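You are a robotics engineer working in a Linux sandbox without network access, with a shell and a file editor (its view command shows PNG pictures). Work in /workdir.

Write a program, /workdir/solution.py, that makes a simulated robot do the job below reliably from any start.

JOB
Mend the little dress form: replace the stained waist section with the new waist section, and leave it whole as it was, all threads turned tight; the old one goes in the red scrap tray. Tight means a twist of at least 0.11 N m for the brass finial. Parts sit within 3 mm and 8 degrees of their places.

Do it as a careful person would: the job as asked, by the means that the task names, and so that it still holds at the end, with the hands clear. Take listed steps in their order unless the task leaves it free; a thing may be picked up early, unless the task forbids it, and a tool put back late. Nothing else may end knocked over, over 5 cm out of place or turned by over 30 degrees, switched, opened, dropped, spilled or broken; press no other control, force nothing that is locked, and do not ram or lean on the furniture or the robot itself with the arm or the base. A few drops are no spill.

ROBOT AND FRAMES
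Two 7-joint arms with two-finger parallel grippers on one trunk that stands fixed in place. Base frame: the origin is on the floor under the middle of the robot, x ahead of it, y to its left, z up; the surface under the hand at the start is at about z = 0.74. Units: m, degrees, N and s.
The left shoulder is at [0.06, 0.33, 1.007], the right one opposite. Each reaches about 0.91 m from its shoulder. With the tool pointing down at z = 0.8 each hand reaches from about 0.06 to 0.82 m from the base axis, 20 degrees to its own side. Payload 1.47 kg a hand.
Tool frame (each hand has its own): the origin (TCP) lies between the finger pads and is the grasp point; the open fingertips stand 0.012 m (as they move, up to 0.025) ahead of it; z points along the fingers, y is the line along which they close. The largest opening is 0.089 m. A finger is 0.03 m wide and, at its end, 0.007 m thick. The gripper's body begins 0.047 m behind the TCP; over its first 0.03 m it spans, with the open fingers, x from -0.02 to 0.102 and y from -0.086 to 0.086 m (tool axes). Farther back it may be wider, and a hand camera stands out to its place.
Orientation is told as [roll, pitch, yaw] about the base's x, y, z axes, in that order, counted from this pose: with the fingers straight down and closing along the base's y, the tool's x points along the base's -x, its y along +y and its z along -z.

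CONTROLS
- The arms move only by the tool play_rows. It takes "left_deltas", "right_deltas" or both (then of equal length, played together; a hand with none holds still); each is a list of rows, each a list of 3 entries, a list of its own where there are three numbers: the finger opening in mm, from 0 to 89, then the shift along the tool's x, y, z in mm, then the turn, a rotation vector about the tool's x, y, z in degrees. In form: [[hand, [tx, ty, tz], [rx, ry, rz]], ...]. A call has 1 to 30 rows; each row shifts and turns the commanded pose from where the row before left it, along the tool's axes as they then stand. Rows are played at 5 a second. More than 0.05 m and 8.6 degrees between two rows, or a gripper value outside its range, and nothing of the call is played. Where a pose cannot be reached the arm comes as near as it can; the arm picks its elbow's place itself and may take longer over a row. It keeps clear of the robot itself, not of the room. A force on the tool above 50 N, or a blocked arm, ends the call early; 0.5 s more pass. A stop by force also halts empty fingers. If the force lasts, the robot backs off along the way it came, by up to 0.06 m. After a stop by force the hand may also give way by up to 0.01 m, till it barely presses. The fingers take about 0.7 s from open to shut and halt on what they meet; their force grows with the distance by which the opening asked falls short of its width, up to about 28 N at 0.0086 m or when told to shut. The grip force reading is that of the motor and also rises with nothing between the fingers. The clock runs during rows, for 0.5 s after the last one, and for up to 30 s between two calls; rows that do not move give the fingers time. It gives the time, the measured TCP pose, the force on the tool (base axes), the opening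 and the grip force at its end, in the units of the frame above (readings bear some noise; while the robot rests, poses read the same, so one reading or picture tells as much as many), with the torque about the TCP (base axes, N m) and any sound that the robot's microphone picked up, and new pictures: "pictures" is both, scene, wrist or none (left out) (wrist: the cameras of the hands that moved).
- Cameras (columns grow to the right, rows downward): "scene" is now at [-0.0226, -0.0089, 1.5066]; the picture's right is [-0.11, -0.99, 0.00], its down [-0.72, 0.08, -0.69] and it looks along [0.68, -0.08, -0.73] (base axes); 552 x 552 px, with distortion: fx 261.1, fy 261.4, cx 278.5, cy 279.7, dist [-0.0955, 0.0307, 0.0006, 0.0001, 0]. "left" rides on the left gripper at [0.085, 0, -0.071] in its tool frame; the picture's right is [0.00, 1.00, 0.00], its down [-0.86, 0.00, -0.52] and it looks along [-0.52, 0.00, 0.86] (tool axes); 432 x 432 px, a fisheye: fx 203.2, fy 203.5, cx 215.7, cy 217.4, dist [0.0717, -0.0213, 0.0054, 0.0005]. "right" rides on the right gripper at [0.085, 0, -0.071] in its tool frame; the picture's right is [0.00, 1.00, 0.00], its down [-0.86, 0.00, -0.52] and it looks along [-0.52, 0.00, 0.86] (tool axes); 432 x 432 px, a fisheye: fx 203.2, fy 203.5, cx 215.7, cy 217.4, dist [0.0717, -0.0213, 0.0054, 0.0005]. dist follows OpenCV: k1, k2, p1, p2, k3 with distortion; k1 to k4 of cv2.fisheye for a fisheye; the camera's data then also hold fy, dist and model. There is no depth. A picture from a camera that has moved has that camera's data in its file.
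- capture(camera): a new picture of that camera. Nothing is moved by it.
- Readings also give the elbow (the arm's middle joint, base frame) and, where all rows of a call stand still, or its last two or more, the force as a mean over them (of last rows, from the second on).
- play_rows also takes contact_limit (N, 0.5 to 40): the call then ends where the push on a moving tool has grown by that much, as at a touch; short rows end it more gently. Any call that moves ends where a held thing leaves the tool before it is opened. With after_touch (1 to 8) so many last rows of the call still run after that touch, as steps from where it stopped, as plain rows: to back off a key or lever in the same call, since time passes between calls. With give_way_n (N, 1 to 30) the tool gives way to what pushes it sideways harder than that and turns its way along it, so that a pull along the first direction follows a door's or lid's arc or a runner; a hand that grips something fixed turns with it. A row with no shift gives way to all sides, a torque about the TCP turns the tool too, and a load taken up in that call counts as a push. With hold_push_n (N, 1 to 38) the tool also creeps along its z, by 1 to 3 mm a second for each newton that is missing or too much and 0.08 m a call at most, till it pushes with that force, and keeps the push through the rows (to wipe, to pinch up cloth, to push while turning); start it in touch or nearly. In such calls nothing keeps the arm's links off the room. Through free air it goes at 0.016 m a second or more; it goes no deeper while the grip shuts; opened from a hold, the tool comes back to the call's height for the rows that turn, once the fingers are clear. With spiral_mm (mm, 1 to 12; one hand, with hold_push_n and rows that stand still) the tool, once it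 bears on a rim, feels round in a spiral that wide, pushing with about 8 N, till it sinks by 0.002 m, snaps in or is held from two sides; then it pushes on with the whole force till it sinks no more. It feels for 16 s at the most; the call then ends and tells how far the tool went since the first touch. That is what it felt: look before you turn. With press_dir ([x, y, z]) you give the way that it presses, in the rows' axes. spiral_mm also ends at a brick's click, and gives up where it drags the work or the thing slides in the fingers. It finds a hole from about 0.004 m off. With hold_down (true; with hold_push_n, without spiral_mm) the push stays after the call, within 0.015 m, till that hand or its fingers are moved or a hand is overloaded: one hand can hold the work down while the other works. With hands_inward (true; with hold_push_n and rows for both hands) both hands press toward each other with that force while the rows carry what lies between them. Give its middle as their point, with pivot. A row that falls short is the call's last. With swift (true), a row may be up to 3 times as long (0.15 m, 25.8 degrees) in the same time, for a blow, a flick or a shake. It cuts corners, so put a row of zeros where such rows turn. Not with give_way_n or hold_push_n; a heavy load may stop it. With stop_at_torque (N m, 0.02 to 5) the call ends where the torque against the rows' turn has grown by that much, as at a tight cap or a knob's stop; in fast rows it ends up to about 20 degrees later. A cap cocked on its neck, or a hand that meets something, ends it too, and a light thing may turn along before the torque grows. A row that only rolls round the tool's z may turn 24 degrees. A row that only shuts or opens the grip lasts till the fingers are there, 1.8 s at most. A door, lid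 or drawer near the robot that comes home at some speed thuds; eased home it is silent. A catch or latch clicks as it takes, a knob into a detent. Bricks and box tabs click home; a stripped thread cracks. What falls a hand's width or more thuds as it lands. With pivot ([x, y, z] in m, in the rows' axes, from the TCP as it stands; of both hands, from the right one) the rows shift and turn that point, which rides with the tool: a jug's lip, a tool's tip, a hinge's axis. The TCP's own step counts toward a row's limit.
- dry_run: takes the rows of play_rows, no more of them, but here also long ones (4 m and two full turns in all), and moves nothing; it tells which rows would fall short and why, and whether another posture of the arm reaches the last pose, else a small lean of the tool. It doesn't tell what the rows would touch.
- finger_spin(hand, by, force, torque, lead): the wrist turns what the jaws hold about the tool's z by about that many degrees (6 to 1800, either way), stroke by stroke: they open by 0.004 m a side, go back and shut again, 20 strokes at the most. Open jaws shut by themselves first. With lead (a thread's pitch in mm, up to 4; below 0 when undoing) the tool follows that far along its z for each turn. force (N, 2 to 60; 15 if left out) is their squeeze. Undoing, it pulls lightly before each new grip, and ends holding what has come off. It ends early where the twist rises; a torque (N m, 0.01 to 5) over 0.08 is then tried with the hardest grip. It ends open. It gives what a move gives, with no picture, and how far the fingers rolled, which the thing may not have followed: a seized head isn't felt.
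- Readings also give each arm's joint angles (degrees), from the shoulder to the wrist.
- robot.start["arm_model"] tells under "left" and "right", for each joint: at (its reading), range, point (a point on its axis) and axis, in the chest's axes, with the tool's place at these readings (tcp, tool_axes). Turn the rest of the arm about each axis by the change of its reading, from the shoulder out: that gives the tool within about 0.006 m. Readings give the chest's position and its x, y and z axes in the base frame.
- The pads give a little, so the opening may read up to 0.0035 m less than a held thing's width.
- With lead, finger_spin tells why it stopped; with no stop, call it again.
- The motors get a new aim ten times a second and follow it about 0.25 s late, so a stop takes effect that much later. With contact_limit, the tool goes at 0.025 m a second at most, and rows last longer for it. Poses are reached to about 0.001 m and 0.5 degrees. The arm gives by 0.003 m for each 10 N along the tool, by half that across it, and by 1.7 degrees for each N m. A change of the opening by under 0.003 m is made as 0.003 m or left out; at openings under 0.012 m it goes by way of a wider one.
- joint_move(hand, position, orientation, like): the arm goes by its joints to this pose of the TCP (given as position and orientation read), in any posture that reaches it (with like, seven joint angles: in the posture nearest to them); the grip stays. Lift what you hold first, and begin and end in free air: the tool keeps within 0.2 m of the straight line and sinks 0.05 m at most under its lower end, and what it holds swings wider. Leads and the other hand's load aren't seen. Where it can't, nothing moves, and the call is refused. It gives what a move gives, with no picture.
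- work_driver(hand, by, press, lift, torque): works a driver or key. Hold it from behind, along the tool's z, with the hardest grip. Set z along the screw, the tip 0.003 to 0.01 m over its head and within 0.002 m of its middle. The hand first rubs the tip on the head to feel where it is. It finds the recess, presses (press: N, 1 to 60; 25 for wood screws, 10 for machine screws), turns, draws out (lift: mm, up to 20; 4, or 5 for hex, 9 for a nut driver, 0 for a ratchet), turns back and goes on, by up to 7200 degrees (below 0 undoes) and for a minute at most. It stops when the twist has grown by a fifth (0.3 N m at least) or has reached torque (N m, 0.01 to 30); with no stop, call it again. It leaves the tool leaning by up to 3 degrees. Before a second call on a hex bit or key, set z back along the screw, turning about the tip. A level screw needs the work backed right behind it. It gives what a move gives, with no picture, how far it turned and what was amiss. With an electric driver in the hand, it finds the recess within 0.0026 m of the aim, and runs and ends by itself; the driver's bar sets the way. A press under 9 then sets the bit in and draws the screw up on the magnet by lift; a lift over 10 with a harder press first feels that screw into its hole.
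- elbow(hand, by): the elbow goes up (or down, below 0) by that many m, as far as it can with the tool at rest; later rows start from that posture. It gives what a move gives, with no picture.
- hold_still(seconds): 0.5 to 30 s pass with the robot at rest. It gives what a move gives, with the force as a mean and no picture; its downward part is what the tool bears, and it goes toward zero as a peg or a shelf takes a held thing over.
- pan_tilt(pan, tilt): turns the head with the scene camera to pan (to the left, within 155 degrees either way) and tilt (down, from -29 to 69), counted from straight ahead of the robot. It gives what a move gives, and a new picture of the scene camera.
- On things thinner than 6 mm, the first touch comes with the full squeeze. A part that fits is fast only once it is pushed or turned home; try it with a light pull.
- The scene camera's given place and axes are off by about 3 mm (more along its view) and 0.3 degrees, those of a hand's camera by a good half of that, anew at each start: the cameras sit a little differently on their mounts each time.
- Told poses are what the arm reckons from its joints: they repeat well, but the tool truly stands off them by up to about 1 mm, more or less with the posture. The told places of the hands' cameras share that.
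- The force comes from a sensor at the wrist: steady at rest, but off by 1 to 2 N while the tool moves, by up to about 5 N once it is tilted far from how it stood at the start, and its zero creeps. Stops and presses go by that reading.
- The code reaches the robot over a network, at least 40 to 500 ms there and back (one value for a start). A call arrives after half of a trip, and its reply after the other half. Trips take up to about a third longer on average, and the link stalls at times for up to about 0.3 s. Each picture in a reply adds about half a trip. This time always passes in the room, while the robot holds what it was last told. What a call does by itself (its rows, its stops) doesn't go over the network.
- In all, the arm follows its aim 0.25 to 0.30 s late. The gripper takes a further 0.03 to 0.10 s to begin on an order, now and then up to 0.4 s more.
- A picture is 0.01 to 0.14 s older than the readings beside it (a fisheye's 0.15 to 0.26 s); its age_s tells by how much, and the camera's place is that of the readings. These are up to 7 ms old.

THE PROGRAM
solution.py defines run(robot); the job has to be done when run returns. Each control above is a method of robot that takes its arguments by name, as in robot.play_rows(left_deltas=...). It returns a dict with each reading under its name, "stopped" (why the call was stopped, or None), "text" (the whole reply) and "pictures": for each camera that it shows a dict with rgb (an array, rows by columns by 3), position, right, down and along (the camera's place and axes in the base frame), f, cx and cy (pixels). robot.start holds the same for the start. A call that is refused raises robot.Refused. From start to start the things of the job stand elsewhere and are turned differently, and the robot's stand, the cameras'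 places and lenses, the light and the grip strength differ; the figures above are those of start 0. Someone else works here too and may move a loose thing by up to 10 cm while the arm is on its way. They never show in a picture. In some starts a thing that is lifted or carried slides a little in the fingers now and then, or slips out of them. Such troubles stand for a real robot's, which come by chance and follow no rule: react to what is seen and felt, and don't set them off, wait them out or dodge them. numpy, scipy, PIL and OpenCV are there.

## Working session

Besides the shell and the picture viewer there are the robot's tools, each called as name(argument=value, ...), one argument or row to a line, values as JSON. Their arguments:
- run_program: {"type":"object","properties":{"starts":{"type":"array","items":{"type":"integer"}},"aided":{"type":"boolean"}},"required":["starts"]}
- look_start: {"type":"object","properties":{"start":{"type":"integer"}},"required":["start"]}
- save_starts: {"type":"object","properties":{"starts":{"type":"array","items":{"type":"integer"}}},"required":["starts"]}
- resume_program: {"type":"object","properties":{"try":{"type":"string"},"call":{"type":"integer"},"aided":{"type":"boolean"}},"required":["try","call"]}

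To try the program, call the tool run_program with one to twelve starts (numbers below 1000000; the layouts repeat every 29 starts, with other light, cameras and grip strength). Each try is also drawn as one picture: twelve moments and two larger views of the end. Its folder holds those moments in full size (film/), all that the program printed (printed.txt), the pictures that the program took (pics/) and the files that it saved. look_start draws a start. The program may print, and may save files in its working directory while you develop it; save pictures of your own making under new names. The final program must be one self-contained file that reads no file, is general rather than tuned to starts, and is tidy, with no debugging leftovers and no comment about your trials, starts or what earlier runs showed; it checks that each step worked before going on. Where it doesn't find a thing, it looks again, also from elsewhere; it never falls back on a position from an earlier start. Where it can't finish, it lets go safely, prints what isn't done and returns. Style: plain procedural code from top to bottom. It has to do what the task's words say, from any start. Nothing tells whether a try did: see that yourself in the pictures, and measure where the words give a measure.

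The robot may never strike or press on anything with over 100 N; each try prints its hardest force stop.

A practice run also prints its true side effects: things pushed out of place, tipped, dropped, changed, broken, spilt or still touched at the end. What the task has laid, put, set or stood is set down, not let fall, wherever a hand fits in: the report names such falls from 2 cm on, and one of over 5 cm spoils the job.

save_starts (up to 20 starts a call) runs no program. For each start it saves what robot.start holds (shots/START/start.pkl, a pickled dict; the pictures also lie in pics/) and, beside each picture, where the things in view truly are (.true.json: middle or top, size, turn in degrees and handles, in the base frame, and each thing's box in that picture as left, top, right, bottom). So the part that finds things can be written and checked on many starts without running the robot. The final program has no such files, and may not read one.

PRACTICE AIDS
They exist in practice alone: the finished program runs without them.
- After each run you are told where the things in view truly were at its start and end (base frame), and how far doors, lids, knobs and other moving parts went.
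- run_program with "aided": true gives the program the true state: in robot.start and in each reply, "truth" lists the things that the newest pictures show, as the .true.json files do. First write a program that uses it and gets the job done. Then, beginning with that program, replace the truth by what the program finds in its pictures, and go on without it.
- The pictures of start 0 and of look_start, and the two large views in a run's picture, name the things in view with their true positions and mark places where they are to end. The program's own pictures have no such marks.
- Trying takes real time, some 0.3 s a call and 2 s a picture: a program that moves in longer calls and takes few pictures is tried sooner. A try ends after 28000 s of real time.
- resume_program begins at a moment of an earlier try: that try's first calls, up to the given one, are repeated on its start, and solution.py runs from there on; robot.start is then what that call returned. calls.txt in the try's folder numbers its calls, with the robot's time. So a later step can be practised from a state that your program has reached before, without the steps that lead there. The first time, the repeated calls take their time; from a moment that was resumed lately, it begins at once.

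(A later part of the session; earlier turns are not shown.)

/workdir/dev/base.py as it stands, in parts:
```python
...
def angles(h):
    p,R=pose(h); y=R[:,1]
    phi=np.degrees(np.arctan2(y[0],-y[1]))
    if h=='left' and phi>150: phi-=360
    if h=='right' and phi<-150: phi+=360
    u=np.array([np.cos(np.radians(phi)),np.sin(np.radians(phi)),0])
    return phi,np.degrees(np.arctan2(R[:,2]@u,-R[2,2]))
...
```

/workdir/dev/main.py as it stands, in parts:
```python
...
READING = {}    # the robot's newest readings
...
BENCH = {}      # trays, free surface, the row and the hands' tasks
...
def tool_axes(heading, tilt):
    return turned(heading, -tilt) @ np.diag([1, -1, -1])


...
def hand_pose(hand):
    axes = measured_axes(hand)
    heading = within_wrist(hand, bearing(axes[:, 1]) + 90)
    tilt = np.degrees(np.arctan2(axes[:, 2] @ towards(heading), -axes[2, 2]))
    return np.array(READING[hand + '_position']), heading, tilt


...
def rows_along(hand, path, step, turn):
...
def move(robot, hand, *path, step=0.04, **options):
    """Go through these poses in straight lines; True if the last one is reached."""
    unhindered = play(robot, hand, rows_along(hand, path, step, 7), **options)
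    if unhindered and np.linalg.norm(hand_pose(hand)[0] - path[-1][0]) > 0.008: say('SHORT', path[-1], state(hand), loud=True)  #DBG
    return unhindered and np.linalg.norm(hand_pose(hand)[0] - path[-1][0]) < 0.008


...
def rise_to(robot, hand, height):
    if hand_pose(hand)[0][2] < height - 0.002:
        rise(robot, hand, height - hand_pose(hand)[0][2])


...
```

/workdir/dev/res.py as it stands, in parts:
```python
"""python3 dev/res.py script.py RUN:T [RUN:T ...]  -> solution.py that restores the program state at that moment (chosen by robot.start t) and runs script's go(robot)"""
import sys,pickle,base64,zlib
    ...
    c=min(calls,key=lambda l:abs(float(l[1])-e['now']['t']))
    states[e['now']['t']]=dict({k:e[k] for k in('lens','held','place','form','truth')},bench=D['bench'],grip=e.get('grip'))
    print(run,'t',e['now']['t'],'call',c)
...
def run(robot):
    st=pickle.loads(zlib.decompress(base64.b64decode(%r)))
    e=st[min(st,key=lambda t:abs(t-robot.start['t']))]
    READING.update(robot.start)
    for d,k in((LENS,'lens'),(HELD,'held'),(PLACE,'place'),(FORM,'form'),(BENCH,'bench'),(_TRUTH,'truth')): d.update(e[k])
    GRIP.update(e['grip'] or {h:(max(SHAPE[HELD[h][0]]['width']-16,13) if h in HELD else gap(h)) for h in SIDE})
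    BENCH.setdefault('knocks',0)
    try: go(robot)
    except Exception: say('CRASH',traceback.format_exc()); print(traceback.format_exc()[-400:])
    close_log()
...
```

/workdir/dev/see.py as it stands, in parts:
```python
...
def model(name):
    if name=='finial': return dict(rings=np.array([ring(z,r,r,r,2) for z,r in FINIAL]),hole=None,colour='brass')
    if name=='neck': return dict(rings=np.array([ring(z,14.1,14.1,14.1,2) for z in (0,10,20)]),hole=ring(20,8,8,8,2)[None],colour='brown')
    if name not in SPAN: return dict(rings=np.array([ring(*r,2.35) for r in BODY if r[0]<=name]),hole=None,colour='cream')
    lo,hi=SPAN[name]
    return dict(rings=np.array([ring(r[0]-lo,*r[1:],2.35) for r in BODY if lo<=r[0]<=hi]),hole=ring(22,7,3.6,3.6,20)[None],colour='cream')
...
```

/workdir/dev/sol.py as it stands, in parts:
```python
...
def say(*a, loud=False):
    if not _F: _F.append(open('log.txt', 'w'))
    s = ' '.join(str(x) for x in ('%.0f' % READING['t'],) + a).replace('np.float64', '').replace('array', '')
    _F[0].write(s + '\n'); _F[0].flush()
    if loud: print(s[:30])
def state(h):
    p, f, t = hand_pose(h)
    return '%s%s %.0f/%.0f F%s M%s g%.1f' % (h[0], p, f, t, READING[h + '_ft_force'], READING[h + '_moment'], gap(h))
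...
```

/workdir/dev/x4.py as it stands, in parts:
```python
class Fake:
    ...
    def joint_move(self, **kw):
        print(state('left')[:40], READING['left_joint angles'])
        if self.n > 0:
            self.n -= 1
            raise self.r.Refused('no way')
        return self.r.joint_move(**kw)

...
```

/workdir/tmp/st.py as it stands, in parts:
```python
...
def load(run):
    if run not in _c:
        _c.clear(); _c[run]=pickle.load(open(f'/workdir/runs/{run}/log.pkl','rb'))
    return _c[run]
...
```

```bash
cd /workdir; sed -n 961,1410p dev/main.py
```

```text
        if borne > TIGHT:
            leave_finial(robot)
            if centre_on_finial(robot)[2] > FORM['tight height'] + 0.002:
                raise Unfinished('the finial binds before it is down')
            leave_finial(robot)
            return borne
    raise Unfinished('the finial does not get tight')


# ---------------------------------------------------------------- handling the parts

def opening_for(name):
    return min(SHAPE[name]['width'] + 25, 89.0)


def close_on(robot, hand, name, pose):
    """Shut the fingers; True if what they meet is as wide as the part."""
    width = SHAPE[name]['width']
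    set_grip(robot, hand, max(width - 16, 13))
    say('grip', name, state(hand))  #DBG
    if abs(gap(hand) - width) > 5:
        set_grip(robot, hand, opening_for(name))
        return False
    hold(hand, name, pose)
    return True


def release(robot, hand):
    name = HELD.pop(hand)[0]
    set_grip(robot, hand, opening_for(name))


def carrying_to(hand, goal, heading, tilt):
    """The hand pose that brings the held part's underside to the goal."""
    return goal - tool_axes(heading, tilt) @ HELD[hand][1][0], heading, tilt


def lowered_to(hand, point, heading, tilt):
    """The hand pose that rests the held part on the table with its centre over the point."""
    name, (position, axes) = HELD[hand]
    pose = tool_axes(heading, tilt) @ position, tool_axes(heading, tilt) @ axes
    lowest = points_of(name, pose)[:, 2].min()
    return at_height(point - centre_of(name, pose), floor_at(point) - lowest), heading, tilt


def nearer_hand_first(point):
    return sorted(SIDE, key=lambda hand: -SIDE[hand] * point[1])


def as_if_upright(name, pose):
    """A stand-in for a part that lies upside down or on its side: where to grip it, and the heading of that grip."""
    position, axes = pose
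    if abs(axes[2, 2]) > 0.7:
        middle, heading = centre_of(name, pose), bearing(axes[:, 0])
    else:
        middle, heading = position + axes[:, 2] * 0.009, bearing(axes[:, 2])
    return at_height(middle, floor_at(middle)), heading


def turning_grips(name, pose):
    """Grips that bring a fallen part upright: hand, hand pose, and the tilt at which it is to be set down."""
    middle, way = as_if_upright(name, pose)
    for hand in nearer_hand_first(middle):
        if pose[1][2, 2] < -0.7:
            for heading in (way, way + 180):
                if SIDE[hand] * towards(heading)[1] < 0.3:
                    yield hand, grip_on(hand, name, (middle - 0.008 * towards(heading), np.eye(3)), heading, -40), 78
        else:
            for swing, tilt, tilt_after in ((0, -30, 60), (180, 60, -30)):
                position, *angles = grip_on(hand, name, (middle, np.eye(3)), way + swing, tilt)
                yield hand, (at_height(middle + 0.017 * towards(way), position[2]), *angles), tilt_after


def ways_to_take(name, pose):
    """Grips for a part on the table, the best first: hand, hand pose, and the tilt at which it is to be set down.

    The tilt is None for the grip in which the part can go straight on the post.
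    """
    upright = pose[1][2, 2] > 0.7
    if upright:
        for swing in (0, 30, -30, 60, -60) if name in ROUND_PARTS else (0,):
            facing = turned(BENCH['row yaw'] + swing) if name in ROUND_PARTS else pose[1]
            yield BENCH['carrier'], side_grip(name, (pose[0], facing)), None
    else:
        yield from turning_grips(name, pose)
    middle, way = as_if_upright(name, pose)
    headings = range(0, 360, 30) if name in ROUND_PARTS and abs(pose[1][2, 2]) > 0.7 else (way, way + 180)
    for hand in nearer_hand_first(middle):
        for tilt in (0, 25, -20, 50):
            for heading in sorted(headings, key=lambda heading: SIDE[hand] * towards(heading)[1]):
                yield hand, grip_on(hand, name, pose if upright else (middle, np.eye(3)), heading, tilt), tilt


def has_room(heights, name, point, axes):
    """Whether a part that is laid here, turned like this, can be taken again with the grip that it then needs."""
    if axes[2, 2] > 0.3:
        grips = [side_grip(name, (at_height(point, TABLE), turned(BENCH['row yaw'])))]
    else:
        grips = [grip for hand, grip, _ in turning_grips(name, (point, axes)) if SIDE[hand] * point[1] > -0.05]
    return any(is_clear(heights, hand_points(opening_for(name)), [grip]) for grip in grips)


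def row_poses(hand, tilt):
    """Hand poses that lay the held part on bare table, the nearest to its place in the row first."""
    name, (_, axes) = HELD[hand]
    side = SIDE[BENCH['carrier']]
    heading = within_wrist(hand, BENCH['row yaw'] - bearing(tool_axes(0, tilt) @ axes[:, 1]) + 90)
    headings = [-90 * SIDE[hand], -30 * SIDE[hand]] if name in ROUND_PARTS or tilt > 70 else [heading]
    slot = np.array([BENCH['row x'], 0.035 + side * (0.145 - ROW[name]), 0])
    shifts = [np.array([x, y, 0]) for x in (0, 0.04, -0.03, 0.08) for y in np.arange(-0.6, 0.61, 0.025)]
    bare, heights = smooth(BENCH['bare'], 0.08) > 0.9, height_map()
    for shift in sorted(shifts, key=np.linalg.norm):
        point = slot + shift
        if bare[tuple(cells(point))] and floor_at(point) == TABLE and heights[apart(GRID, point) < 0.035].max() == 0:
            yield from (lowered_to(hand, point, heading, tilt) for heading in headings
                        if has_room(heights, name, point, tool_axes(heading, tilt) @ axes))


def tray_poses(hand, tilt):
    """Hand poses that lay the held part in the middle of the red tray."""
    for swing in (0, -15, 15, -30, 30, -45, 45, 60, -60, 90, -90, 120, -120):
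        yield lowered_to(hand, BENCH['tray'] @ np.eye(2, 3), (-45 if hand == 'left' else 70) + swing, tilt)


def set_down(robot, hand, poses):
    """Lower the held part at the first of these hand poses that is free, till it touches, and let go."""
    name, heights, tried = HELD[hand][0], height_map(), []
    for pose in poses:
        if len(tried) == TRIES:
            break
        if any(apart(pose[0], other[0]) < 0.05 for other in tried):
            continue
        if is_clear(heights, bulk(hand, opening_for(name)), [pose]) and travel(robot, hand, raised(pose, 0.04), pose):
            move(robot, hand, raised(pose, -0.008), step=0.004, contact_limit=2.5)
            say('down', name, round((hand_pose(hand)[0][2] - pose[0][2]) * 1000, 1), state(hand))  #DBG
            if hand_pose(hand)[0][2] < pose[0][2] + 0.015:
                rise(robot, hand, 0.0005)
                PLACE[name] = held_pose(hand)
                release(robot, hand)
                rise(robot, hand, 0.06)
                view = look(robot, hand)
                follow(view, name)
                check_camera(view, hand, name)
                return
            tried.append(pose)
            rise(robot, hand, 0.03)
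    raise Unfinished(f'there is no room to set the {name} down')


def drag_clear(robot, name):
    """Draw a part out of a tight corner towards the most room, with the shut fingers pressed on its top."""
    heights, centre = height_map(without=name), centre_of(name, PLACE[name])
    free = (heights == 0) & BENCH['top'] & (apart(GRID, BENCH['spares']) > 0.08)
    room = np.minimum(cv2.distanceTransform(np.uint8(free), cv2.DIST_L2, 5) * CELL, 0.05)
    room += 0.3 * np.minimum(apart(GRID, FORM['pose'][0]), 0.2) - 0.05 * GRID[..., 0]
    way = max((towards(way) for way in range(0, 360, 15)),
              key=lambda way: room[tuple(cells(centre + np.outer([0.03, 0.06, 0.09], way)).T)].sum())
    top = at_height(centre, points_of(name, PLACE[name])[:, 2].max()), np.eye(3)
    for hand in nearer_hand_first(centre):
        for tilt, heading in ((tilt, heading) for tilt in (25, 50, 0, -20) for heading in range(0, 360, 30)):
            GRIP[hand] = 0.0
            start = grip_on(hand, name, top, heading, tilt)
            end = start[0] + 0.08 * way, *start[1:]
            if is_clear(heights, hand_points(30), [start, end]) and travel(robot, hand, raised(start, 0.03), start, end):
                move(robot, hand, raised(start, -0.01), step=0.004, contact_limit=2.5)
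                move(robot, hand, (at_height(end[0], hand_pose(hand)[0][2]), *end[1:]), step=0.005,
                     hold_push_n=3, press_dir=(-measured_axes(hand)[2]).tolist())
                say('DRAG', name, start, way, state(hand), loud=True)  #DBG
                rise(robot, hand, 0.06)
                if not inspect(robot, name, (PLACE[name][0] + 0.05 * way, PLACE[name][1])):
                    raise Lost
                return
    raise Unfinished(f'the {name} lies where no hand can take it')


def approach(robot, name):
    """Take a hand over the part, for the first grip that is free and in reach."""
    for _ in range(3):
        heights, points = height_map(without=name), hand_points(opening_for(name))
        for hand, grip, tilt_after in ways_to_take(name, PLACE[name]):
            GRIP[hand] = opening_for(name)
            if is_clear(heights, points, [grip]) and travel(robot, hand, raised(grip, 0.06), grip):
                say('take', name, hand, grip, tilt_after)  #DBG
                return hand, grip, tilt_after
        drag_clear(robot, name)
    raise Unfinished(f'the {name} does not get out of its corner')


def take_from_table(robot, name):
    """Take a part as it lies. Gives the hand, and the tilt at which it has to be set down first, if any."""
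    for _ in range(2 * TRIES):
        hand, grip, tilt_after = approach(robot, name)
        if follow(look(robot, hand), name) > 0.003:
            continue
        lowered = move(robot, hand, grip, step=0.005, contact_limit=3)
        if lowered or hand_pose(hand)[0][2] < grip[0][2] + 0.006:
            if not lowered:
                rise(robot, hand, 0.004)
            pose = PLACE[name]
            if name in ROUND_PARTS:
                spin = wrap(grip[1] - BENCH['turn'] - bearing(pose[1][:, 0])) if pose[1][2, 2] > 0.7 else 0
                pose = pose[0], turned(spin) @ pose[1]
            if follow(look(robot, hand), name) < 0.005 and close_on(robot, hand, name, pose):
                del PLACE[name]
                rise(robot, hand, 0.04)
                return hand, tilt_after
        rise(robot, hand, 0.06)
    raise Unfinished(f'the {name} could not be picked up')


def lift_off(robot, hand, grip, height):
    """Draw the held part up over the stud; where it binds, put it back and give False."""
    pull = 4 if HELD[hand][0] == 'finial' else 7
    for _ in range(3):
        start = hand_pose(hand)[0][2]
        if move(robot, hand, raised(grip, STUD_TOP + 0.008 - height), step=0.005, contact_limit=pull):
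            return True
        say('BINDS', state(hand), loud=True)  #DBG
        if hand_pose(hand)[0][2] < start + 0.003:
            break
    move(robot, hand, grip, step=0.004, contact_limit=12)
    release(robot, hand)
    return False


def take_from_post(robot, name):
    """Lift the topmost part off the post and learn from it where the post is."""
    hand = BENCH['carrier']
    for _ in range(3):
        GRIP[hand], gripped = opening_for(name), False
        watch_form(robot, hand, over_post)
        height = FORM.get('height') or SEAT[name]
        grip = side_grip(name, on_post(height))
        move(robot, hand, (at_height(grip[0], hand_pose(hand)[0][2]), *grip[1:]), raised(grip, 0.03))
        if move(robot, hand, grip, step=0.005, contact_limit=3):
            pose, quality = fit(look(robot, hand), SHAPE[name], on_post(height), LEVEL, with_hole=False)
            say('top', name, describe(pose), 'q%.2f' % quality, true(name, pose))  #DBG
            if quality > 0.35 and apart(pose[0], FORM['pose'][0]) < 0.008:
                facing = FORM['pose'][1] if name in ROUND_PARTS else pose[1]
                grip = side_grip(name, (at_height(pose[0], height), facing))
                settle(robot, hand, grip)
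                gripped = close_on(robot, hand, name, (pose[0], facing))
        if gripped and lift_off(robot, hand, grip, height):
            break
        rise_to(robot, hand, SAFE_HEIGHT)
        if gripped and name == 'finial':
            rest(robot, BENCH['turner'])
            unscrew_finial(robot, THREAD_LENGTH)
    else:
        raise Lost
    FORM['parts'].remove(name)
    FORM['height'] = None
    travel(robot, hand, beside_post())
    view = look(robot, hand)
    see_held(view, hand)
    if name in ROUND_PARTS and not LENS[hand]['shift'].any():
        LENS[hand]['shift'] = np.array([-HELD[hand][1][0][1], 0, 0])
        say('lens shift', LENS[hand]['shift'])  #DBG
    elif see_form(view) and LENS[hand]['checks'] and apart(pose[0], FORM['pose'][0]) < 0.005:
        FORM['bias'].append(at_height(pose[0] - FORM['pose'][0], 0))
        say('bias', (FORM['bias'][-1] * 1000).round(1))  #DBG


def take(robot, name):
    """Get the part into the carrying hand, in the grip that fits on the post."""
    if name in FORM['parts']:
        return take_from_post(robot, name)
    for _ in range(TRIES):
        hand, tilt_after = take_from_table(robot, name)
        if tilt_after is None:
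            return None
        set_down(robot, hand, row_poses(hand, tilt_after))
        if name not in ROUND_PARTS and not inspect(robot, name, PLACE[name]):
            raise Lost
    raise Unfinished(f'the {name} could not be set upright')


def slide_down(robot, hand, seated):
    """Lower the held part along the post, feeling for the hole where it rests; True once it is seated."""
    name = HELD[hand][0]
    near_enough = seated + (0.0025 if name == 'finial' else 0.005)
    for _ in range(4):
        position, heading, tilt = hand_pose(hand)
        options = {} if name == 'finial' else {'give_way_n': 1.5}
        move(robot, hand, (at_height(position, seated - 0.004), heading, tilt), step=0.004,
             contact_limit=2.5 if name == 'finial' else 4, **options)
        say('slide', name, round((hand_pose(hand)[0][2] - seated) * 1000, 1), state(hand))  #DBG
        if hand_pose(hand)[0][2] < near_enough:
            return True
        play(robot, hand, still(hand, 3), hold_push_n=4, spiral_mm=4, press_dir=(-measured_axes(hand)[2]).tolist())
        say('SPIRAL', name, round((hand_pose(hand)[0][2] - seated) * 1000, 1), state(hand))  #DBG
        if hand_pose(hand)[0][2] < near_enough:
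            return True
        if hand_pose(hand)[0][2] > position[2] - 0.002:
            break
    return False


def put_on_post(robot, name):
    """Thread the held part on the post and let go; where it does not go on, take it back to the row."""
    hand = BENCH['carrier']
    for _ in range(3):
        if not see_held(watch_form(robot, hand, beside_post), hand):
            break
        axes = held_pose(hand)[1]
        _, heading, tilt = hand_pose(hand)
        heading += wrap(bearing(FORM['pose'][1][:, 0]) - bearing(axes[:, 0]))
        post = FORM['pose'][0] + (np.median(FORM['bias'], 0) if FORM['bias'] else 0)
        above = carrying_to(hand, at_height(post, STUD_TOP + 0.006), heading, tilt)
        if axes[2, 2] < 0.999 or np.linalg.norm(above[0] - side_grip(name, on_post(STUD_TOP + 0.006))[0]) > 0.012:
            break
        move(robot, hand, raised(above, 0.008))
        see_held(look(robot, hand), hand)
        above = carrying_to(hand, at_height(post, STUD_TOP + 0.004), heading, tilt)
        settle(robot, hand, above)
        say('above', name, true('form', (post, None)), state(hand))  #DBG
        if slide_down(robot, hand, above[0][2] - STUD_TOP - 0.004 + loose_seat(name)):
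            release(robot, hand)
            rise_to(robot, hand, SAFE_HEIGHT)
            if not check_post(robot, name):
                raise Lost
            return
        clear = at_height(hand_pose(hand)[0], above[0][2] + 0.008), heading, tilt
        move(robot, hand, clear, step=0.005, contact_limit=8)
    set_down(robot, hand, row_poses(hand, hand_pose(hand)[2]))


def recover(robot, name):
    """Take the hands away from a part that got out of them, and find it again."""
    hand = min(SIDE, key=lambda hand: READING[hand + '_position'][2])
    near = hand_pose(hand)[0]
    say('RECOVER', name, near, loud=True)  #DBG
    set_grip(robot, hand, 89)
    rise_to(robot, hand, near[2] + 0.06 if apart(near, FORM['pose'][0]) > 0.08 else SAFE_HEIGHT)
    PLACE.pop(name, None)
    if apart(near, FORM['pose'][0]) > 0.2 or not check_post(robot, name):
        search(robot, name, near)


def see_tray(view):
    rim = spot_tray([view])
    if rim is not None:
        BENCH.update(rim=rim, tray=rim.mean(0))


def is_at(name, goal):
    if goal == 'post':
        return name in FORM['parts'] and FORM['height'] == loose_seat(name)
    if goal == 'tray':
        return name in PLACE and all(cv2.pointPolygonTest(np.float32(BENCH['rim']), point[:2].tolist(), False) > 0
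                                     for point in points_of(name, PLACE[name])[::6])
    return name in PLACE and abs(PLACE[name][0][0] - BENCH['row x']) < 0.1 and PLACE[name][1][2, 2] > 0.7


def bring(robot, name, goal):
    """Bring a part to the 'row', the 'tray' or the 'post', from wherever it is."""
    say('----', name, goal)  #DBG
    for _ in range(TRIES):
        try:
            take(robot, name)
            hand = BENCH['carrier']
            if goal == 'post':
                put_on_post(robot, name)
            elif goal == 'tray':
                see_tray(look(robot, hand))
                set_down(robot, hand, tray_poses(hand, SIDE_TILT))
            else:
                set_down(robot, hand, row_poses(hand, SIDE_TILT))
        except Lost:
            recover(robot, name)
        if is_at(name, goal):
            return
    raise Unfinished(f'the {name} did not get to the {goal}')


def check_tray(robot):
    """Look whether the old waist still lies in the red tray, and bring it back if not."""
    for view in overviews(robot, BENCH['tray']):
        see_tray(view)
        pose, quality = fit(view, SHAPE['old waist'], PLACE['old waist'], LEVEL)
        say('tray check', describe(pose), 'q%.2f' % quality, true('old waist', pose))  #DBG
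        if quality > GOOD_FIT and is_at('old waist', 'tray'):
            return
    search(robot, 'old waist', BENCH['tray'])
    if not is_at('old waist', 'tray'):
        bring(robot, 'old waist', 'tray')


# ---------------------------------------------------------------- the job

def let_go(robot, hand):
    """Set down what the hand holds: in the row, or else on whatever is right under it."""
    position, heading, tilt = hand_pose(hand)
    try:
        if apart(position, FORM['pose'][0]) < 0.05:
            move(robot, hand, (at_height(position, SAFE_HEIGHT), heading, tilt), contact_limit=8)
        set_down(robot, hand, row_poses(hand, tilt))
    except Unfinished:
        position, heading, tilt = hand_pose(hand)
        move(robot, hand, (at_height(position, TABLE), heading, tilt), step=0.005, contact_limit=3)
        release(robot, hand)


def finish(robot):
    """Set down whatever is still held and take both hands clear."""
    for hand in list(HELD):
        try:
            let_go(robot, hand)
        except (Lost, robot.Refused):
            HELD.pop(hand, None)
    for hand in sorted(SIDE, key=lambda hand: READING[hand + '_position'][2]) if 'tray' in BENCH else ():
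        try:
            set_grip(robot, hand, max(GRIP[hand], 70))
            rise_to(robot, hand, SAFE_HEIGHT)
            rest(robot, hand)
        except (Unfinished, robot.Refused) as reason:
            print(f'The {hand} hand is not back at rest: {reason}.')


def run(robot):
    for knowledge in (READING, GRIP, LENS, HELD, PLACE, FORM, BENCH):
        knowledge.clear()
    READING.update(robot.start)
    GRIP.update(left=89.0, right=89.0)
    record('left', {})  #DBG
    try:
        survey(robot)
        hand = BENCH['turner']
        watch_form(robot, hand, lambda: (at_height(FORM['pose'][0] - [0.07, 0, 0], SAFE_HEIGHT), -130 * SIDE[hand], 0),
                   afresh=True)
        plan_row()
        if not inspect(robot, 'new waist', (at_height(BENCH['spares'], TRAY_FLOOR), turned(-90))):
            search(robot, 'new waist', BENCH['spares'])
        plan_strokes(robot)
        unscrew_finial(robot)
        for name in UPPER_PARTS:
            bring(robot, name, 'row')
        bring(robot, 'old waist', 'tray')
        for name in ['new waist', *UPPER_PARTS[::-1]]:
            bring(robot, name, 'post')
        borne = screw_on_finial(robot)
        check_tray(robot)
        print(f'The dress form is mended; its finial bore a twist of {borne:.2f} N m.')
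    except (Unfinished, robot.Refused) as reason:
        print(f'Not finished: {reason}. On the post: {", ".join(FORM.get("parts", [])) or "nothing"}.')
        say('UNFINISHED', reason, traceback.format_exc())  #DBG
    except Exception:  #DBG
        say('CRASH', traceback.format_exc()); print('CRASH', traceback.format_exc()[-300:])  #DBG
    finish(robot)
    close_log()  #DBG
```

resume_program(
  try="048_start102",
  call=230,
  aided=true,
)

```text
start 102: the program ran to its end; ended at 458 s after 61 calls; force stops 0; side effects: form shoulder is still touched; picture: runs/049_start102/film.png
truly, at the start (base frame, m): dress form foot middle [0.72, 0.172, 0.86], turned -112.0 degrees; seat section middle [0.722, 0.171, 0.806], turned -112.0 degrees; hip section middle [0.722, 0.172, 0.828], turned -112.0 degrees; new waist section middle [0.588, 0.337, 0.755], turned -90.0 degrees; rib section middle [0.717, 0.173, 0.872], turned -112.0 degrees; bust section middle [0.716, 0.174, 0.894], turned -112.0 degrees; chest section middle [0.717, 0.174, 0.916], turned -112.0 degrees; shoulder section middle [0.72, 0.172, 0.938], turned -112.0 degrees; neck block middle [0.72, 0.172, 0.959], turned -112.0 degrees; brass finial middle [0.72, 0.172, 0.986], turned -112.0 degrees; stained waist section middle [0.72, 0.172, 0.85], turned -112.0 degrees; red scrap tray top [0.525, 0.049, 0.744], turned -108.0 degrees
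truly, at the end (base frame, m): dress form foot middle [0.72, 0.172, 0.86], turned -112.0 degrees; seat section middle [0.722, 0.172, 0.806], turned -112.0 degrees; hip section middle [0.722, 0.172, 0.828], turned -112.0 degrees; new waist section middle [0.588, 0.337, 0.755], turned -90.0 degrees; rib section middle [0.717, 0.173, 0.872], turned -112.0 degrees; bust section middle [0.716, 0.174, 0.894], turned -112.0 degrees; chest section middle [0.717, 0.174, 0.916], turned -112.0 degrees; shoulder section middle [0.359, 0.099, 0.902], turned 88.0 degrees; neck block middle [0.361, 0.383, 0.75], turned -89.0 degrees; brass finial middle [0.319, 0.401, 0.757], turned 5.0 degrees; stained waist section middle [0.72, 0.172, 0.85], turned -112.0 degrees; red scrap tray top [0.525, 0.049, 0.744], turned -108.0 degrees; red scrap tray middle [0.525, 0.049, 0.752], turned -108.0 degrees; green spares tray middle [0.588, 0.338, 0.746], turned -90.0 degrees
449 KNOCK stopped in row 2 (le
452 KNOCK stopped in row 3 (le
456 KNOCK stopped in row 3 (le
                                                                ~~~~~~^^^^^^^^^^^^^^^^^^^^^^^^^^^^^^^^^^^^^^^
  File "solution.py", line 576, in travel
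    if go_to(robot, hand, goal, *onward):
       ~~~~~^^^^^^^^^^^^^^^^^^^^^^^^^^^^
  File "solution.py", line 538, in go_to
    raise Unfinished(f'the {hand} arm keeps meeting something')
<run_path>.Unfinished: the left arm keeps meeting something
```

```bash
cd /workdir; cut -c1-330 runs/049_start102/log.txt | tail -50; tail -30 runs/049_start102/calls.txt | cut -c1-200
```

```text
387 ---- shoulder row
396 take shoulder left (([0.5925, 0.1997, 0.7686]), (60.0), 50) 50
396 follow shoulder [0.5981 0.2077 0.7636] yaw -119 up -1.00 q0.78 | err [-0.4 -0.1  1.6] true yaw 60.0 tilt 180
400 follow shoulder [0.5981 0.207  0.7637] yaw -119 up -1.00 q0.72 | err [-0.4 -0.7  1.7] true yaw 60.0 tilt 180
402 grip shoulder l[0.5932 0.1995 0.769 ] 60/50 F[0.3, 0.3, 0.2] M[-0.05, 0.05, 0.01] g46.7
412 down shoulder 0.8 l[0.3596 0.3086 0.7699] -91/50 F[0.1, 0.4, 0.0] M[-0.02, 0.02, -0.04] g46.7
416 follow shoulder [0.3594 0.2984 0.7635] yaw 90 up -1.00 q0.79 | err [-0.9  0.3  1.5] true yaw -90.0 tilt 180
416 lens [0.0028 0.4258 1.2413]
421 inspect shoulder [0.3598 0.2977 0.7621] yaw -90 up -1.00 q0.81 1 | err [-1.8 -0.3  0.1] true yaw -90.0 tilt 180
426 take shoulder left (([0.3592, 0.299 , 0.7698]), (-89.869840079266), -40) 78
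426 follow shoulder [0.3607 0.2977 0.762 ] yaw -90 up -1.00 q0.83 | err [-0.9 -0.3 -0. ] true yaw -90.0 tilt 180
430 follow shoulder [0.3609 0.2973 0.7622] yaw -92 up -1.00 q0.72 | err [-0.7 -0.6  0.2] true yaw -90.0 tilt 180
432 grip shoulder l[0.3592 0.2986 0.7707] -90/-40 F[0.7, 0.3, 0.3] M[-0.07, 0.06, 0.06] g46.5
441    TEXT stopped in row 4 (left hand): the arm was blocked; the commanded pose is now the measured one []
441 down shoulder 31.9 l[0.4421 0.3174 0.8052] -90/78 F[0.0, 0.5, 0.2] M[0.03, 0.0, -0.03] g46.5
447    TEXT stopped in row 6 (left hand): the arm was blocked (hand on something outside); the commanded pose is now the measured one []
447 down shoulder 29.1 l[0.3655 0.1968 0.8024] -90/77 F[-0.2, 0.1, 0.0] M[0.02, 0.0, 0.01] g46.5
449    TEXT stopped in row 2 (left hand): the arm was blocked (hand on something outside); the commanded pose is now the measured one []
449 KNOCK stopped in row 2 (left hand): the arm was blocked (hand on something outside); the commanded pose is now the measured one l[0.3647 0.166  0.8216] -90/78 F[-0.2, 0.2, -0.3] M[-0.02, 0.0, 0.01] g46.5
452    TEXT stopped in row 3 (left hand): the arm was blocked (hand on something outside); the commanded pose is now the measured one []
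452 KNOCK stopped in row 3 (left hand): the arm was blocked (hand on something outside); the commanded pose is now the measured one l[0.3415 0.1482 0.8308] -90/77 F[0.2, 0.4, -0.2] M[-0.02, 0.01, -0.04] g46.5
456    TEXT stopped in row 3 (left hand): the arm was blocked (forearm on something outside); the commanded pose is now the measured one []
456 KNOCK stopped in row 3 (left hand): the arm was blocked (forearm on something outside); the commanded pose is now the measured one l[0.3593 0.1163 0.8322] -90/78 F[0.1, 0.2, -0.3] M[-0.03, 0.02, -0.05] g46.5
458 CRASH Traceback (most recent call last):
  File "solution.py", line 1462, in run
    try: go(robot)
         ~~^^^^^^^
  File "solution.py", line 1451, in go
    bring(robot, 'shoulder', 'row')
    ~~~~~^^^^^^^^^^^^^^^^^^^^^^^^^^
  File "solution.py", line 1320, in bring
    take(robot, name)
    ~~~~^^^^^^^^^^^^^
  File "solution.py", line 1232, in take
    set_down(robot, hand, row_poses(hand, tilt_after))
    ~~~~~~~~^^^^^^^^^^^^^^^^^^^^^^^^^^^^^^^^^^^^^^^^^^
  File "solution.py", line 1093, in set_down
    if is_clear(heights, bulk(hand, opening_for(name)), [pose]) and travel(robot, hand, raised(pose, 0.04), pose):
                                                                    ~~~~~~^^^^^^^^^^^^^^^^^^^^^^^^^^^^^^^^^^^^^^^
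  File "solution.py", line 576, in travel
    if go_to(robot, hand, goal, *onward):
       ~~~~~^^^^^^^^^^^^^^^^^^^^^^^^^^^^
  File "solution.py", line 538, in go_to
    raise Unfinished(f'the {hand} arm keeps meeting something')
<run_path>.Unfinished: the left arm keeps meeting something

458 END
262 434.2 s dry_run
263 434.4 s dry_run
264 434.5 s dry_run
265 434.7 s dry_run
266 434.9 s dry_run
267 435.0 s dry_run
268 439.1 s play_rows
269 440.6 s play_rows
270 441.6 s play_rows
271 441.8 s dry_run
272 442.0 s dry_run
273 442.1 s dry_run
274 442.3 s dry_run
275 442.5 s dry_run
276 442.7 s dry_run
277 444.9 s play_rows
278 446.6 s play_rows
279 447.6 s play_rows
280 447.9 s dry_run
281 448.1 s dry_run
282 449.2 s play_rows
283 450.5 s play_rows
284 450.6 s dry_run
285 450.8 s dry_run
286 452.2 s play_rows
287 453.7 s play_rows
288 453.8 s dry_run
289 454.0 s dry_run
290 456.3 s play_rows
291 457.8 s play_rows
```

View /workdir/runs/049_start102/film.png

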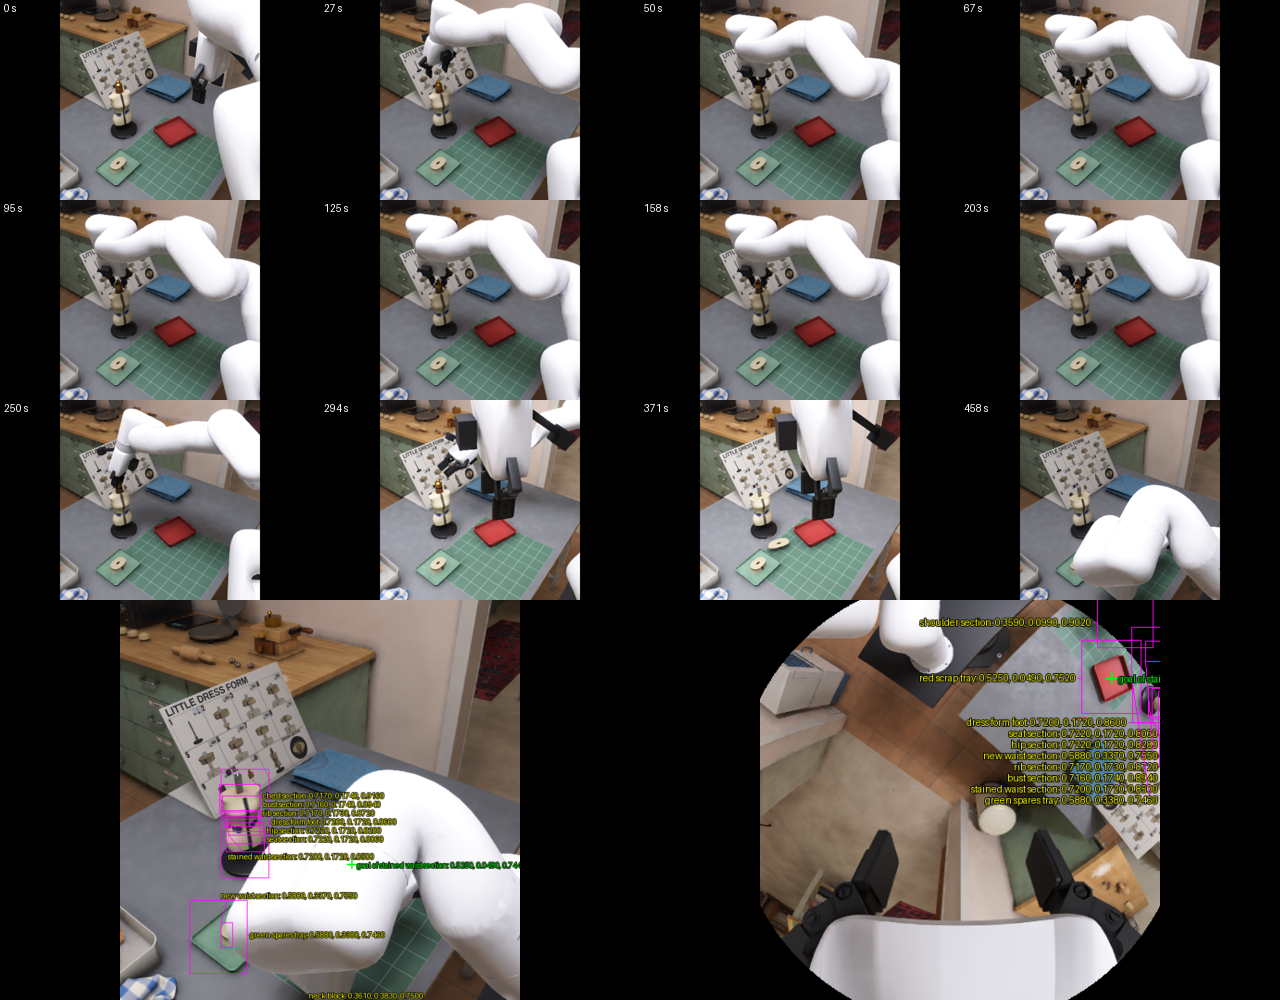

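```bash
cd /workdir; cat tmp/j.py; cat dev/dbg.py; python3 - <<'E'
import pickle,numpy as np
s=pickle.load(open('shots/0/start.pkl','rb'))
import pprint
pprint.pprint(s['arm_model']['left'],width=200)
E
grep -l "/78\|/77" runs/*/log.txt
```

```text
from st import *
import sys
run,a,b=sys.argv[1],float(sys.argv[2]),float(sys.argv[3])
D=load(run)
for e in D['log']:
    if a<=e['now']['t']<=b:
        S.READING.update(e['now']); h=e['hand']
        p,hd,t=S.hand_pose(h)
        print(e['now']['t'],h[0],p.round(3),round(hd),round(t),e['now'][h+'_joint angles'],np.round(e['now'][h+'_elbow'],2), round(S.gap(h)))

# ---------------------------------------------------------------- development only
import traceback, pickle, time
np.set_printoptions(precision=4, suppress=True, linewidth=200)
_LOG = []; _TRUTH = {}; _F = []
def _full(n): return {'finial': 'brass finial', 'neck': 'neck block', 'form': 'dress form foot', 'old waist': 'stained waist section'}.get(n, n + ' section')
def say(*a, loud=False):
    if not _F: _F.append(open('log.txt', 'w'))
    s = ' '.join(str(x) for x in ('%.0f' % READING['t'],) + a).replace('np.float64', '').replace('array', '')
    _F[0].write(s + '\n'); _F[0].flush()
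    if loud: print(s[:30])
def state(h):
    p, f, t = hand_pose(h)
    return '%s%s %.0f/%.0f F%s M%s g%.1f' % (h[0], p, f, t, READING[h + '_ft_force'], READING[h + '_moment'], gap(h))
def describe(pose):
    return None if pose is None else '%s yaw %.0f up %.2f' % (pose[0], bearing(pose[1][:, 0 if abs(pose[1][2, 2]) > 0.7 else 2]), pose[1][2, 2])
def true(n, pose):
    t = _TRUTH.get(_full(n))
    if not t or pose is None: return ''
    c = np.array(t['centre'])
    if n == 'form': e = (pose[0] - c)[:2]
    else: e = centre_of(n, (pose[0], turned(t['yaw']) if pose[1] is None else pose[1])) - c
    return '| err %s true yaw %s tilt %s%s' % ((e * 1000).round(1), t['yaw'], t['tilt'], '' if t['when'] > READING['t'] - 2 else ' old')
def true_finial():
    t, f = _TRUTH.get('brass finial'), _TRUTH.get('dress form foot')
    return '| %s %s form %s %s' % (t['centre'], t['yaw'], f['centre'][:2], f['yaw']) if t and f else ''
def record(h, options):
    tr = READING.get('truth')
    for t in (tr['things'] if isinstance(tr, dict) else tr) or []:
        if 'centre' in t and 'tilt' in t and (READING.get('pictures') or t['name'] not in _TRUTH): _TRUTH[t['name']] = dict(t, when=READING['t'])
    s = READING.get('stopped'); heard = [l for l in READING.get('text', '').split('\n') if 'heard' in l]
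    if (s and 'as much as was asked' not in s and 'sank' not in s) or heard: say('   TEXT', s, heard)
    _LOG.append(dict(hand=h, now={k: v for k, v in READING.items() if k not in ('pictures', 'truth', 'arm_model')}, pics=READING.get('pictures'), truth=dict(_TRUTH),
                     options=options, grip=dict(GRIP), lens={k: dict(v) for k, v in LENS.items()}, held=dict(HELD), place=dict(PLACE), form=dict(FORM, parts=list(FORM.get('parts', [])))))
    READING.pop('truth', None)
def close_log():
    say('END'); pickle.dump(dict(log=_LOG, bench=BENCH), open('log.pkl', 'wb'))
{'at': [65.73, -22.08, -24.96, 108.33, -9.14, 91.78, -137.83],
 'axis': [[0.0, 0.0, -1.0], [0.9116, 0.4111, 0.0], [0.1545, -0.3426, -0.9267], [0.6657, 0.7291, -0.1586], [-0.7416, 0.6701, -0.0321], [0.6704, 0.742, 0.0002], [-0.0009, 0.0005, 1.0]],
 'point': [[0.06, 0.33, 0.0], [0.06, 0.33, 0.0], [0.0147, 0.4304, 0.2715], [0.0531, 0.3993, 0.2894], [0.3135, 0.1806, 0.3769], [0.3135, 0.1806, 0.3769], [0.3699, 0.1295, 0.2799]],
 'range': [[-175.0, 175.0], [-116.0, 118.0], [-175.0, 175.0], [-3.0, 181.0], [-175.0, 175.0], [-95.0, 178.0], [-175.0, 175.0]],
 'slides': [False, False, False, False, False, False, False],
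 'tcp': [0.3701, 0.1295, 0.1302],
 'tool_axes': [[-1.0, -0.0012, -0.0009], [-0.0012, 1.0, -0.0005], [0.0009, -0.0005, -1.0]]}
runs/031_start28/log.txt
runs/032_start28/log.txt
runs/033_start28/log.txt
runs/034_start28/log.txt
runs/049_start102/log.txt
```

```bash
cd /workdir; cat tmp/st.py; cat > tmp/fk.py <<'E'
from st import *
import sys,pickle
from scipy.spatial.transform import Rotation
def fk(model,angles,chest):
    pts=np.array(model['point']+[model['tcp']]); ax=np.array(model['axis'])
    for k in range(7):
        R=Rotation.from_rotvec(ax[k]/np.linalg.norm(ax[k])*np.radians(angles[k]-model['at'][k])).as_matrix()
        pts[k+1:]=(pts[k+1:]-pts[k])@R.T+pts[k]; ax[k+1:]=ax[k+1:]@R.T
    return pts+chest,ax
if __name__=='__main__':
  run,a,b=sys.argv[1],float(sys.argv[2]),float(sys.argv[3])
  D=load(run); M=pickle.load(open('/workdir/shots/0/start.pkl','rb'))['arm_model']
  for e in D['log']:
    if a<=e['now']['t']<=b:
        S.READING.update(e['now']); h=e['hand']
        p,hd,t=S.hand_pose(h)
        P,A=fk(M[h],e['now'][h+'_joint angles'],np.array(e['now']['chest position']))
        print(e['now']['t'],h[0],p.round(3),round(hd),round(t),np.round(e['now'][h+'_joint angles']),'elb',P[3].round(2),'j6',P[5].round(3),'ax6',A[5].round(2),'j7',P[6].round(3),'tcp',P[7].round(3), e['now']['stopped'] and e['now']['stopped'][30:70])
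E
cd tmp; python3 fk.py 049_start102 430 460; grep "/78\|/77" ../runs/034_start28/log.txt ../runs/033_start28/log.txt
```

```text
"""offline state restore"""
import sys,pickle,numpy as np,cv2
sys.path.insert(0,'/workdir/dev')
import sol as S
S.say=lambda *a,**k: print(' '.join(str(x) for x in a).replace('np.float64','').replace('array',''))
_c={}
def load(run):
    if run not in _c:
        _c.clear(); _c[run]=pickle.load(open(f'/workdir/runs/{run}/log.pkl','rb'))
    return _c[run]
def restore(run,t,pic=False):
    D=load(run); L=[e for e in D['log'] if (e['pics'] or not pic)]
    e=min(L,key=lambda e:abs(e['now']['t']-t))
    for d,v in((S.READING,e['now']),(S.LENS,e['lens']),(S.HELD,e['held']),(S.PLACE,e['place']),(S.FORM,e['form']),(S.BENCH,D['bench']),(S._TRUTH,e['truth'])):
        d.clear(); d.update(v)
    S.GRIP.update(left=89.,right=89.)
    if pic: return e,S.view_of(e['pics'][e['hand']],e['hand'])
    return e
def draw(im,view,shape,pose,col,z=1):
    line=S.outline(view,shape['rings']@pose[1].T+pose[0],100)[0]
    for p in line: cv2.circle(im,(int((p[0]+.5)*z),int((p[1]+.5)*z)),1,col,-1)
def big(e,z=2): return cv2.resize(e['pics'][e['hand']]['rgb'],None,fx=z,fy=z,interpolation=cv2.INTER_CUBIC)
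def save(ims,out='/workdir/tmp/v.png',cols=None):
    cols=cols or len(ims); ims=list(ims)
    while len(ims)%cols: ims.append(ims[0]*0)
    cv2.imwrite(out,np.vstack([np.hstack(ims[i:i+cols]) for i in range(0,len(ims),cols)])[...,::-1])
430.4 l [0.359 0.299 0.77 ] -90 -40 [  91.   85.  -83.  126. -127.  -62.   68.] elb [0.11 0.04 1.03] j6 [0.43  0.163 0.977] ax6 [ 0.37 -0.71 -0.6 ] j7 [0.36  0.203 0.885] tcp [0.359 0.299 0.77 ] None
431.8 l [0.359 0.299 0.771] -90 -40 [  91.   85.  -83.  126. -128.  -62.   68.] elb [0.11 0.04 1.03] j6 [0.43  0.162 0.978] ax6 [ 0.37 -0.71 -0.6 ] j7 [0.359 0.203 0.885] tcp [0.359 0.299 0.77 ] None
433.0 l [0.359 0.299 0.811] -90 -40 [  92.   82.  -89.  126. -132.  -64.   67.] elb [0.1  0.04 1.05] j6 [0.428 0.165 1.02 ] ax6 [ 0.4  -0.7  -0.59] j7 [0.358 0.203 0.926] tcp [0.358 0.299 0.811] None
439.1 l [0.441 0.317 0.813] -90 78 [ -22.   64.  -10.   98. -117.  -95.   12.] elb [0.32 0.45 1.09] j6 [0.458 0.574 0.791] ax6 [ 0.98 -0.05  0.2 ] j7 [0.442 0.463 0.843] tcp [0.441 0.317 0.813] None
440.6 l [0.442 0.317 0.805] -90 78 [ -26.   65.   -6.   97. -119.  -92.   13.] elb [0.32 0.46 1.08] j6 [0.46  0.574 0.784] ax6 [ 0.97 -0.05  0.23] j7 [0.442 0.464 0.836] tcp [0.441 0.318 0.804] the arm was blocked; the commanded pose 
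441.6 l [0.441 0.318 0.834] -90 78 [ -32.   60.    1.   99. -124.  -88.   18.] elb [0.3  0.48 1.11] j6 [0.466 0.574 0.815] ax6 [ 0.95 -0.07  0.3 ] j7 [0.442 0.464 0.866] tcp [0.441 0.318 0.835] None
444.9 l [0.361 0.193 0.813] -90 78 [ -35.   55.   12.  129. -118.  -68.    1.] elb [0.29 0.47 1.13] j6 [0.363 0.45  0.79 ] ax6 [ 1.   -0.01  0.02] j7 [0.361 0.339 0.844] tcp [0.36  0.193 0.813] None
446.6 l [0.366 0.197 0.802] -90 77 [ -35.   57.   11.  128. -118.  -67.   -0.] elb [0.29 0.48 1.13] j6 [0.365 0.454 0.783] ax6 [1.   0.   0.02] j7 [0.364 0.343 0.835] tcp [0.365 0.197 0.802] the arm was blocked (hand on something o
447.6 l [0.366 0.197 0.833] -90 78 [ -34.   51.   12.  130. -118.  -69.    4.] elb [0.28 0.47 1.15] j6 [0.369 0.455 0.812] ax6 [ 1.   -0.01  0.06] j7 [0.365 0.343 0.865] tcp [0.365 0.197 0.832] None
449.2 l [0.365 0.166 0.822] -90 78 [ -33.   53.   14.  132. -114.  -66.    0.] elb [0.29 0.46 1.14] j6 [0.365 0.424 0.801] ax6 [ 1.   -0.    0.01] j7 [0.364 0.313 0.854] tcp [0.364 0.166 0.822] the arm was blocked (hand on something o
450.5 l [0.364 0.167 0.882] -90 77 [ -33.   41.   16.  137. -114.  -69.    7.] elb [0.26 0.44 1.19] j6 [0.374 0.424 0.863] ax6 [ 0.99 -0.03  0.13] j7 [0.364 0.313 0.915] tcp [0.364 0.167 0.881] None
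452.2 l [0.342 0.148 0.831] -90 77 [ -34.   51.   15.  139. -111.  -63.   -5.] elb [0.28 0.46 1.15] j6 [0.334 0.406 0.81 ] ax6 [ 1.    0.02 -0.07] j7 [0.34  0.295 0.863] tcp [0.341 0.149 0.83 ] the arm was blocked (hand on something o
453.7 l [0.341 0.149 0.891] -90 78 [ -34.   38.   18.  143. -111.  -68.    4.] elb [0.25 0.44 1.21] j6 [0.346 0.406 0.869] ax6 [ 1.   -0.01  0.06] j7 [0.341 0.295 0.923] tcp [0.341 0.148 0.891] None
456.3 l [0.359 0.116 0.832] -90 78 [ -30.   52.   18.  136. -107.  -62.   -2.] elb [0.3  0.44 1.15] j6 [0.358 0.374 0.808] ax6 [ 1.    0.   -0.04] j7 [0.36  0.263 0.862] tcp [0.359 0.116 0.831] the arm was blocked (forearm on somethin
457.8 l [0.358 0.116 0.892] -90 78 [ -30.   40.   21.  140. -106.  -66.    5.] elb [0.27 0.43 1.2 ] j6 [0.367 0.373 0.867] ax6 [ 1.   -0.03  0.09] j7 [0.359 0.263 0.922] tcp [0.358 0.116 0.892] None
../runs/034_start28/log.txt:341 down rib 10.4 l[ 0.3245 -0.0298  0.7759] -30/78 F[1.1, 1.3, 2.2] M[0.11, 0.26, -0.21] g52.1
../runs/033_start28/log.txt:339 down rib 10.1 l[ 0.3239 -0.0067  0.7762] -30/78 F[1.4, 0.6, 1.0] M[0.02, 0.13, -0.13] g52.1
```

```bash
cd /workdir/tmp; cat > fk2.py <<'E'
from fk import *
import glob
M=pickle.load(open('/workdir/shots/0/start.pkl','rb'))['arm_model']
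for r in sorted(glob.glob('/workdir/runs/048_*')+glob.glob('/workdir/runs/034_*')):
    D=load(r.split('/')[-1]); out=[]
    for e in D['log']:
        S.READING.update(e['now']); h=e['hand']
        p,hd,t=S.hand_pose(h)
        P,A=fk(M[h],e['now'][h+'_joint angles'],np.array(e['now']['chest position']))
        out.append((P[5][2],e['now']['t'],h[0],p.round(3),round(hd),round(t),np.round(e['now'][h+'_joint angles']),P[5].round(3),P[3].round(2)))
    o=min(out,key=lambda o:o[0]); print(r[-12:],'edge %.2f'%D['bench']['edge'],*o[1:])
E
python3 fk2.py
```

```text
/034_start28 edge 0.24 342.9 l [ 0.324 -0.03   0.777] -30 78 [   3.   53.   53.  157. -164.  103.  146.] [0.149 0.121 0.888] [0.31 0.28 1.16]
048_start102 edge 0.24 311.8 r [0.359 0.445 0.767] 90 60 [  65.   72.    7.   53.   94.   16. -112.] [0.29  0.245 0.914] [ 0.18 -0.06  1.05]
/048_start49 edge 0.29 582.4 l [ 0.369 -0.305  0.766] -90 60 [ 100.   64.  -52.  100.  139.   58. -120.] [ 0.303 -0.109  0.921] [0.05 0.05 1.11]
/048_start50 edge 0.19 387.2 l [ 0.478 -0.108  0.771] -30 60 [ 87.  55. -34. 128.  18. -46.  29.] [0.283 0.048 0.835] [0.1  0.07 1.14]
/048_start51 edge 0.19 494.9 l [ 0.541 -0.109  0.771] -30 60 [ 103.   71.  -60.  105.  168.   20. -103.] [ 0.326 -0.07   0.909] [0.04 0.04 1.08]
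/048_start52 edge 0.19 385.4 l [ 0.508 -0.201  0.772] -30 60 [-73. -82. 118.  89. 148.   7. -71.] [ 0.276 -0.151  0.874] [0.02 0.04 1.02]
/048_start53 edge 0.29 678.3 r [0.37  0.445 0.766] 90 60 [  81.   76.  -31.   54.  119.   32. -104.] [0.296 0.24  0.905] [ 0.13 -0.04  1.03]
/048_start54 edge 0.19 400.0 l [ 0.528 -0.202  0.773] -30 60 [101.  78. -58.  84. 155.   5. -84.] [ 0.301 -0.16   0.89 ] [0.05 0.03 1.04]
/048_start55 edge 0.18 13.1 l [0.511 0.178 0.87 ] -180 0 [  30.    8.  -12.  124.    2.   47. -163.] [0.437 0.2   1.116] [0.15 0.29 1.29]
/048_start56 edge 0.24 381.1 l [ 0.606 -0.06   0.771] -15 60 [ 96.  80. -62.  95. 157.   8. -81.] [ 0.373 -0.075  0.884] [0.08 0.03 1.04]
/048_start57 edge 0.24 624.1 r [0.368 0.445 0.766] 90 60 [  76.   74.  -19.   53.  111.   28. -106.] [0.296 0.242 0.908] [ 0.15 -0.05  1.04]
/048_start66 edge 0.19 400.6 l [ 0.494 -0.166  0.771] -30 60 [ 69.  54. -10. 112.  36. -44.  -2.] [ 0.274 -0.043  0.827] [0.16 0.08 1.14]
/048_start98 edge 0.19 914.8 l [ 0.323 -0.376  0.767] -90 60 [  90.   59.  -31.   85.  134.   39. -124.] [ 0.261 -0.182  0.926] [0.09 0.06 1.12]
```

```bash
cd /workdir; python3 - <<'E'
s=open('dev/res.py').read()
s=s.replace("bench=D['bench'],grip=e.get('grip'))","bench=D['bench'],grip=e.get('grip'),first={'left_joint angles':[65.7,-22.1,-25.0,108.3,-9.1,91.8,-137.8],'right_joint angles':[62.0,-24.6,-22.8,113.1,-9.3,89.8,-138.9]})")
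s=s.replace("    BENCH.setdefault('knocks',0)\n","    BENCH['knocks']=0; robot.start.update(e['first'])\n")
open('dev/res.py','w').write(s)
E
cat > dev/x10.py <<'E'

def go(robot):
    h='left'
    rise_to(robot,h,1.15)
    for x,y in ((0.36,0.2),(0.36,0.0)):
      for heading in (-90,-60,-30,0):
        for like in (robot.start['left_joint angles'],):
            ori=Rotation.from_matrix(tool_axes(heading,78)@np.diag([-1,1,-1])).as_euler('xyz',degrees=True).tolist()
            try:
                READING.update(robot.joint_move(hand=h,position=[x,y,1.12],orientation=ori,like=like))
                say(x,y,heading,state(h),READING['left_joint angles'],READING['left_elbow'])
                tr=robot.dry_run(left_deltas=rows_along(h,[(np.array([x,y,0.775]),heading,78)],0.25,40))
                say({k:v for k,v in tr.items()})
                if 'every row is in reach' in tr['text']:
                    move(robot,h,(np.array([x,y,0.88]),heading,78)); say('   low',READING['left_joint angles'],READING['left_elbow'])
                    rise_to(robot,h,1.15)
            except robot.Refused as r: say(x,y,heading,'refused',r)
E
python3 dev/res.py dev/x10.py 049_start102:433
```

```text
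049_start102 t 433.0 call ['255', '433.0', 's', 'play_rows']
```

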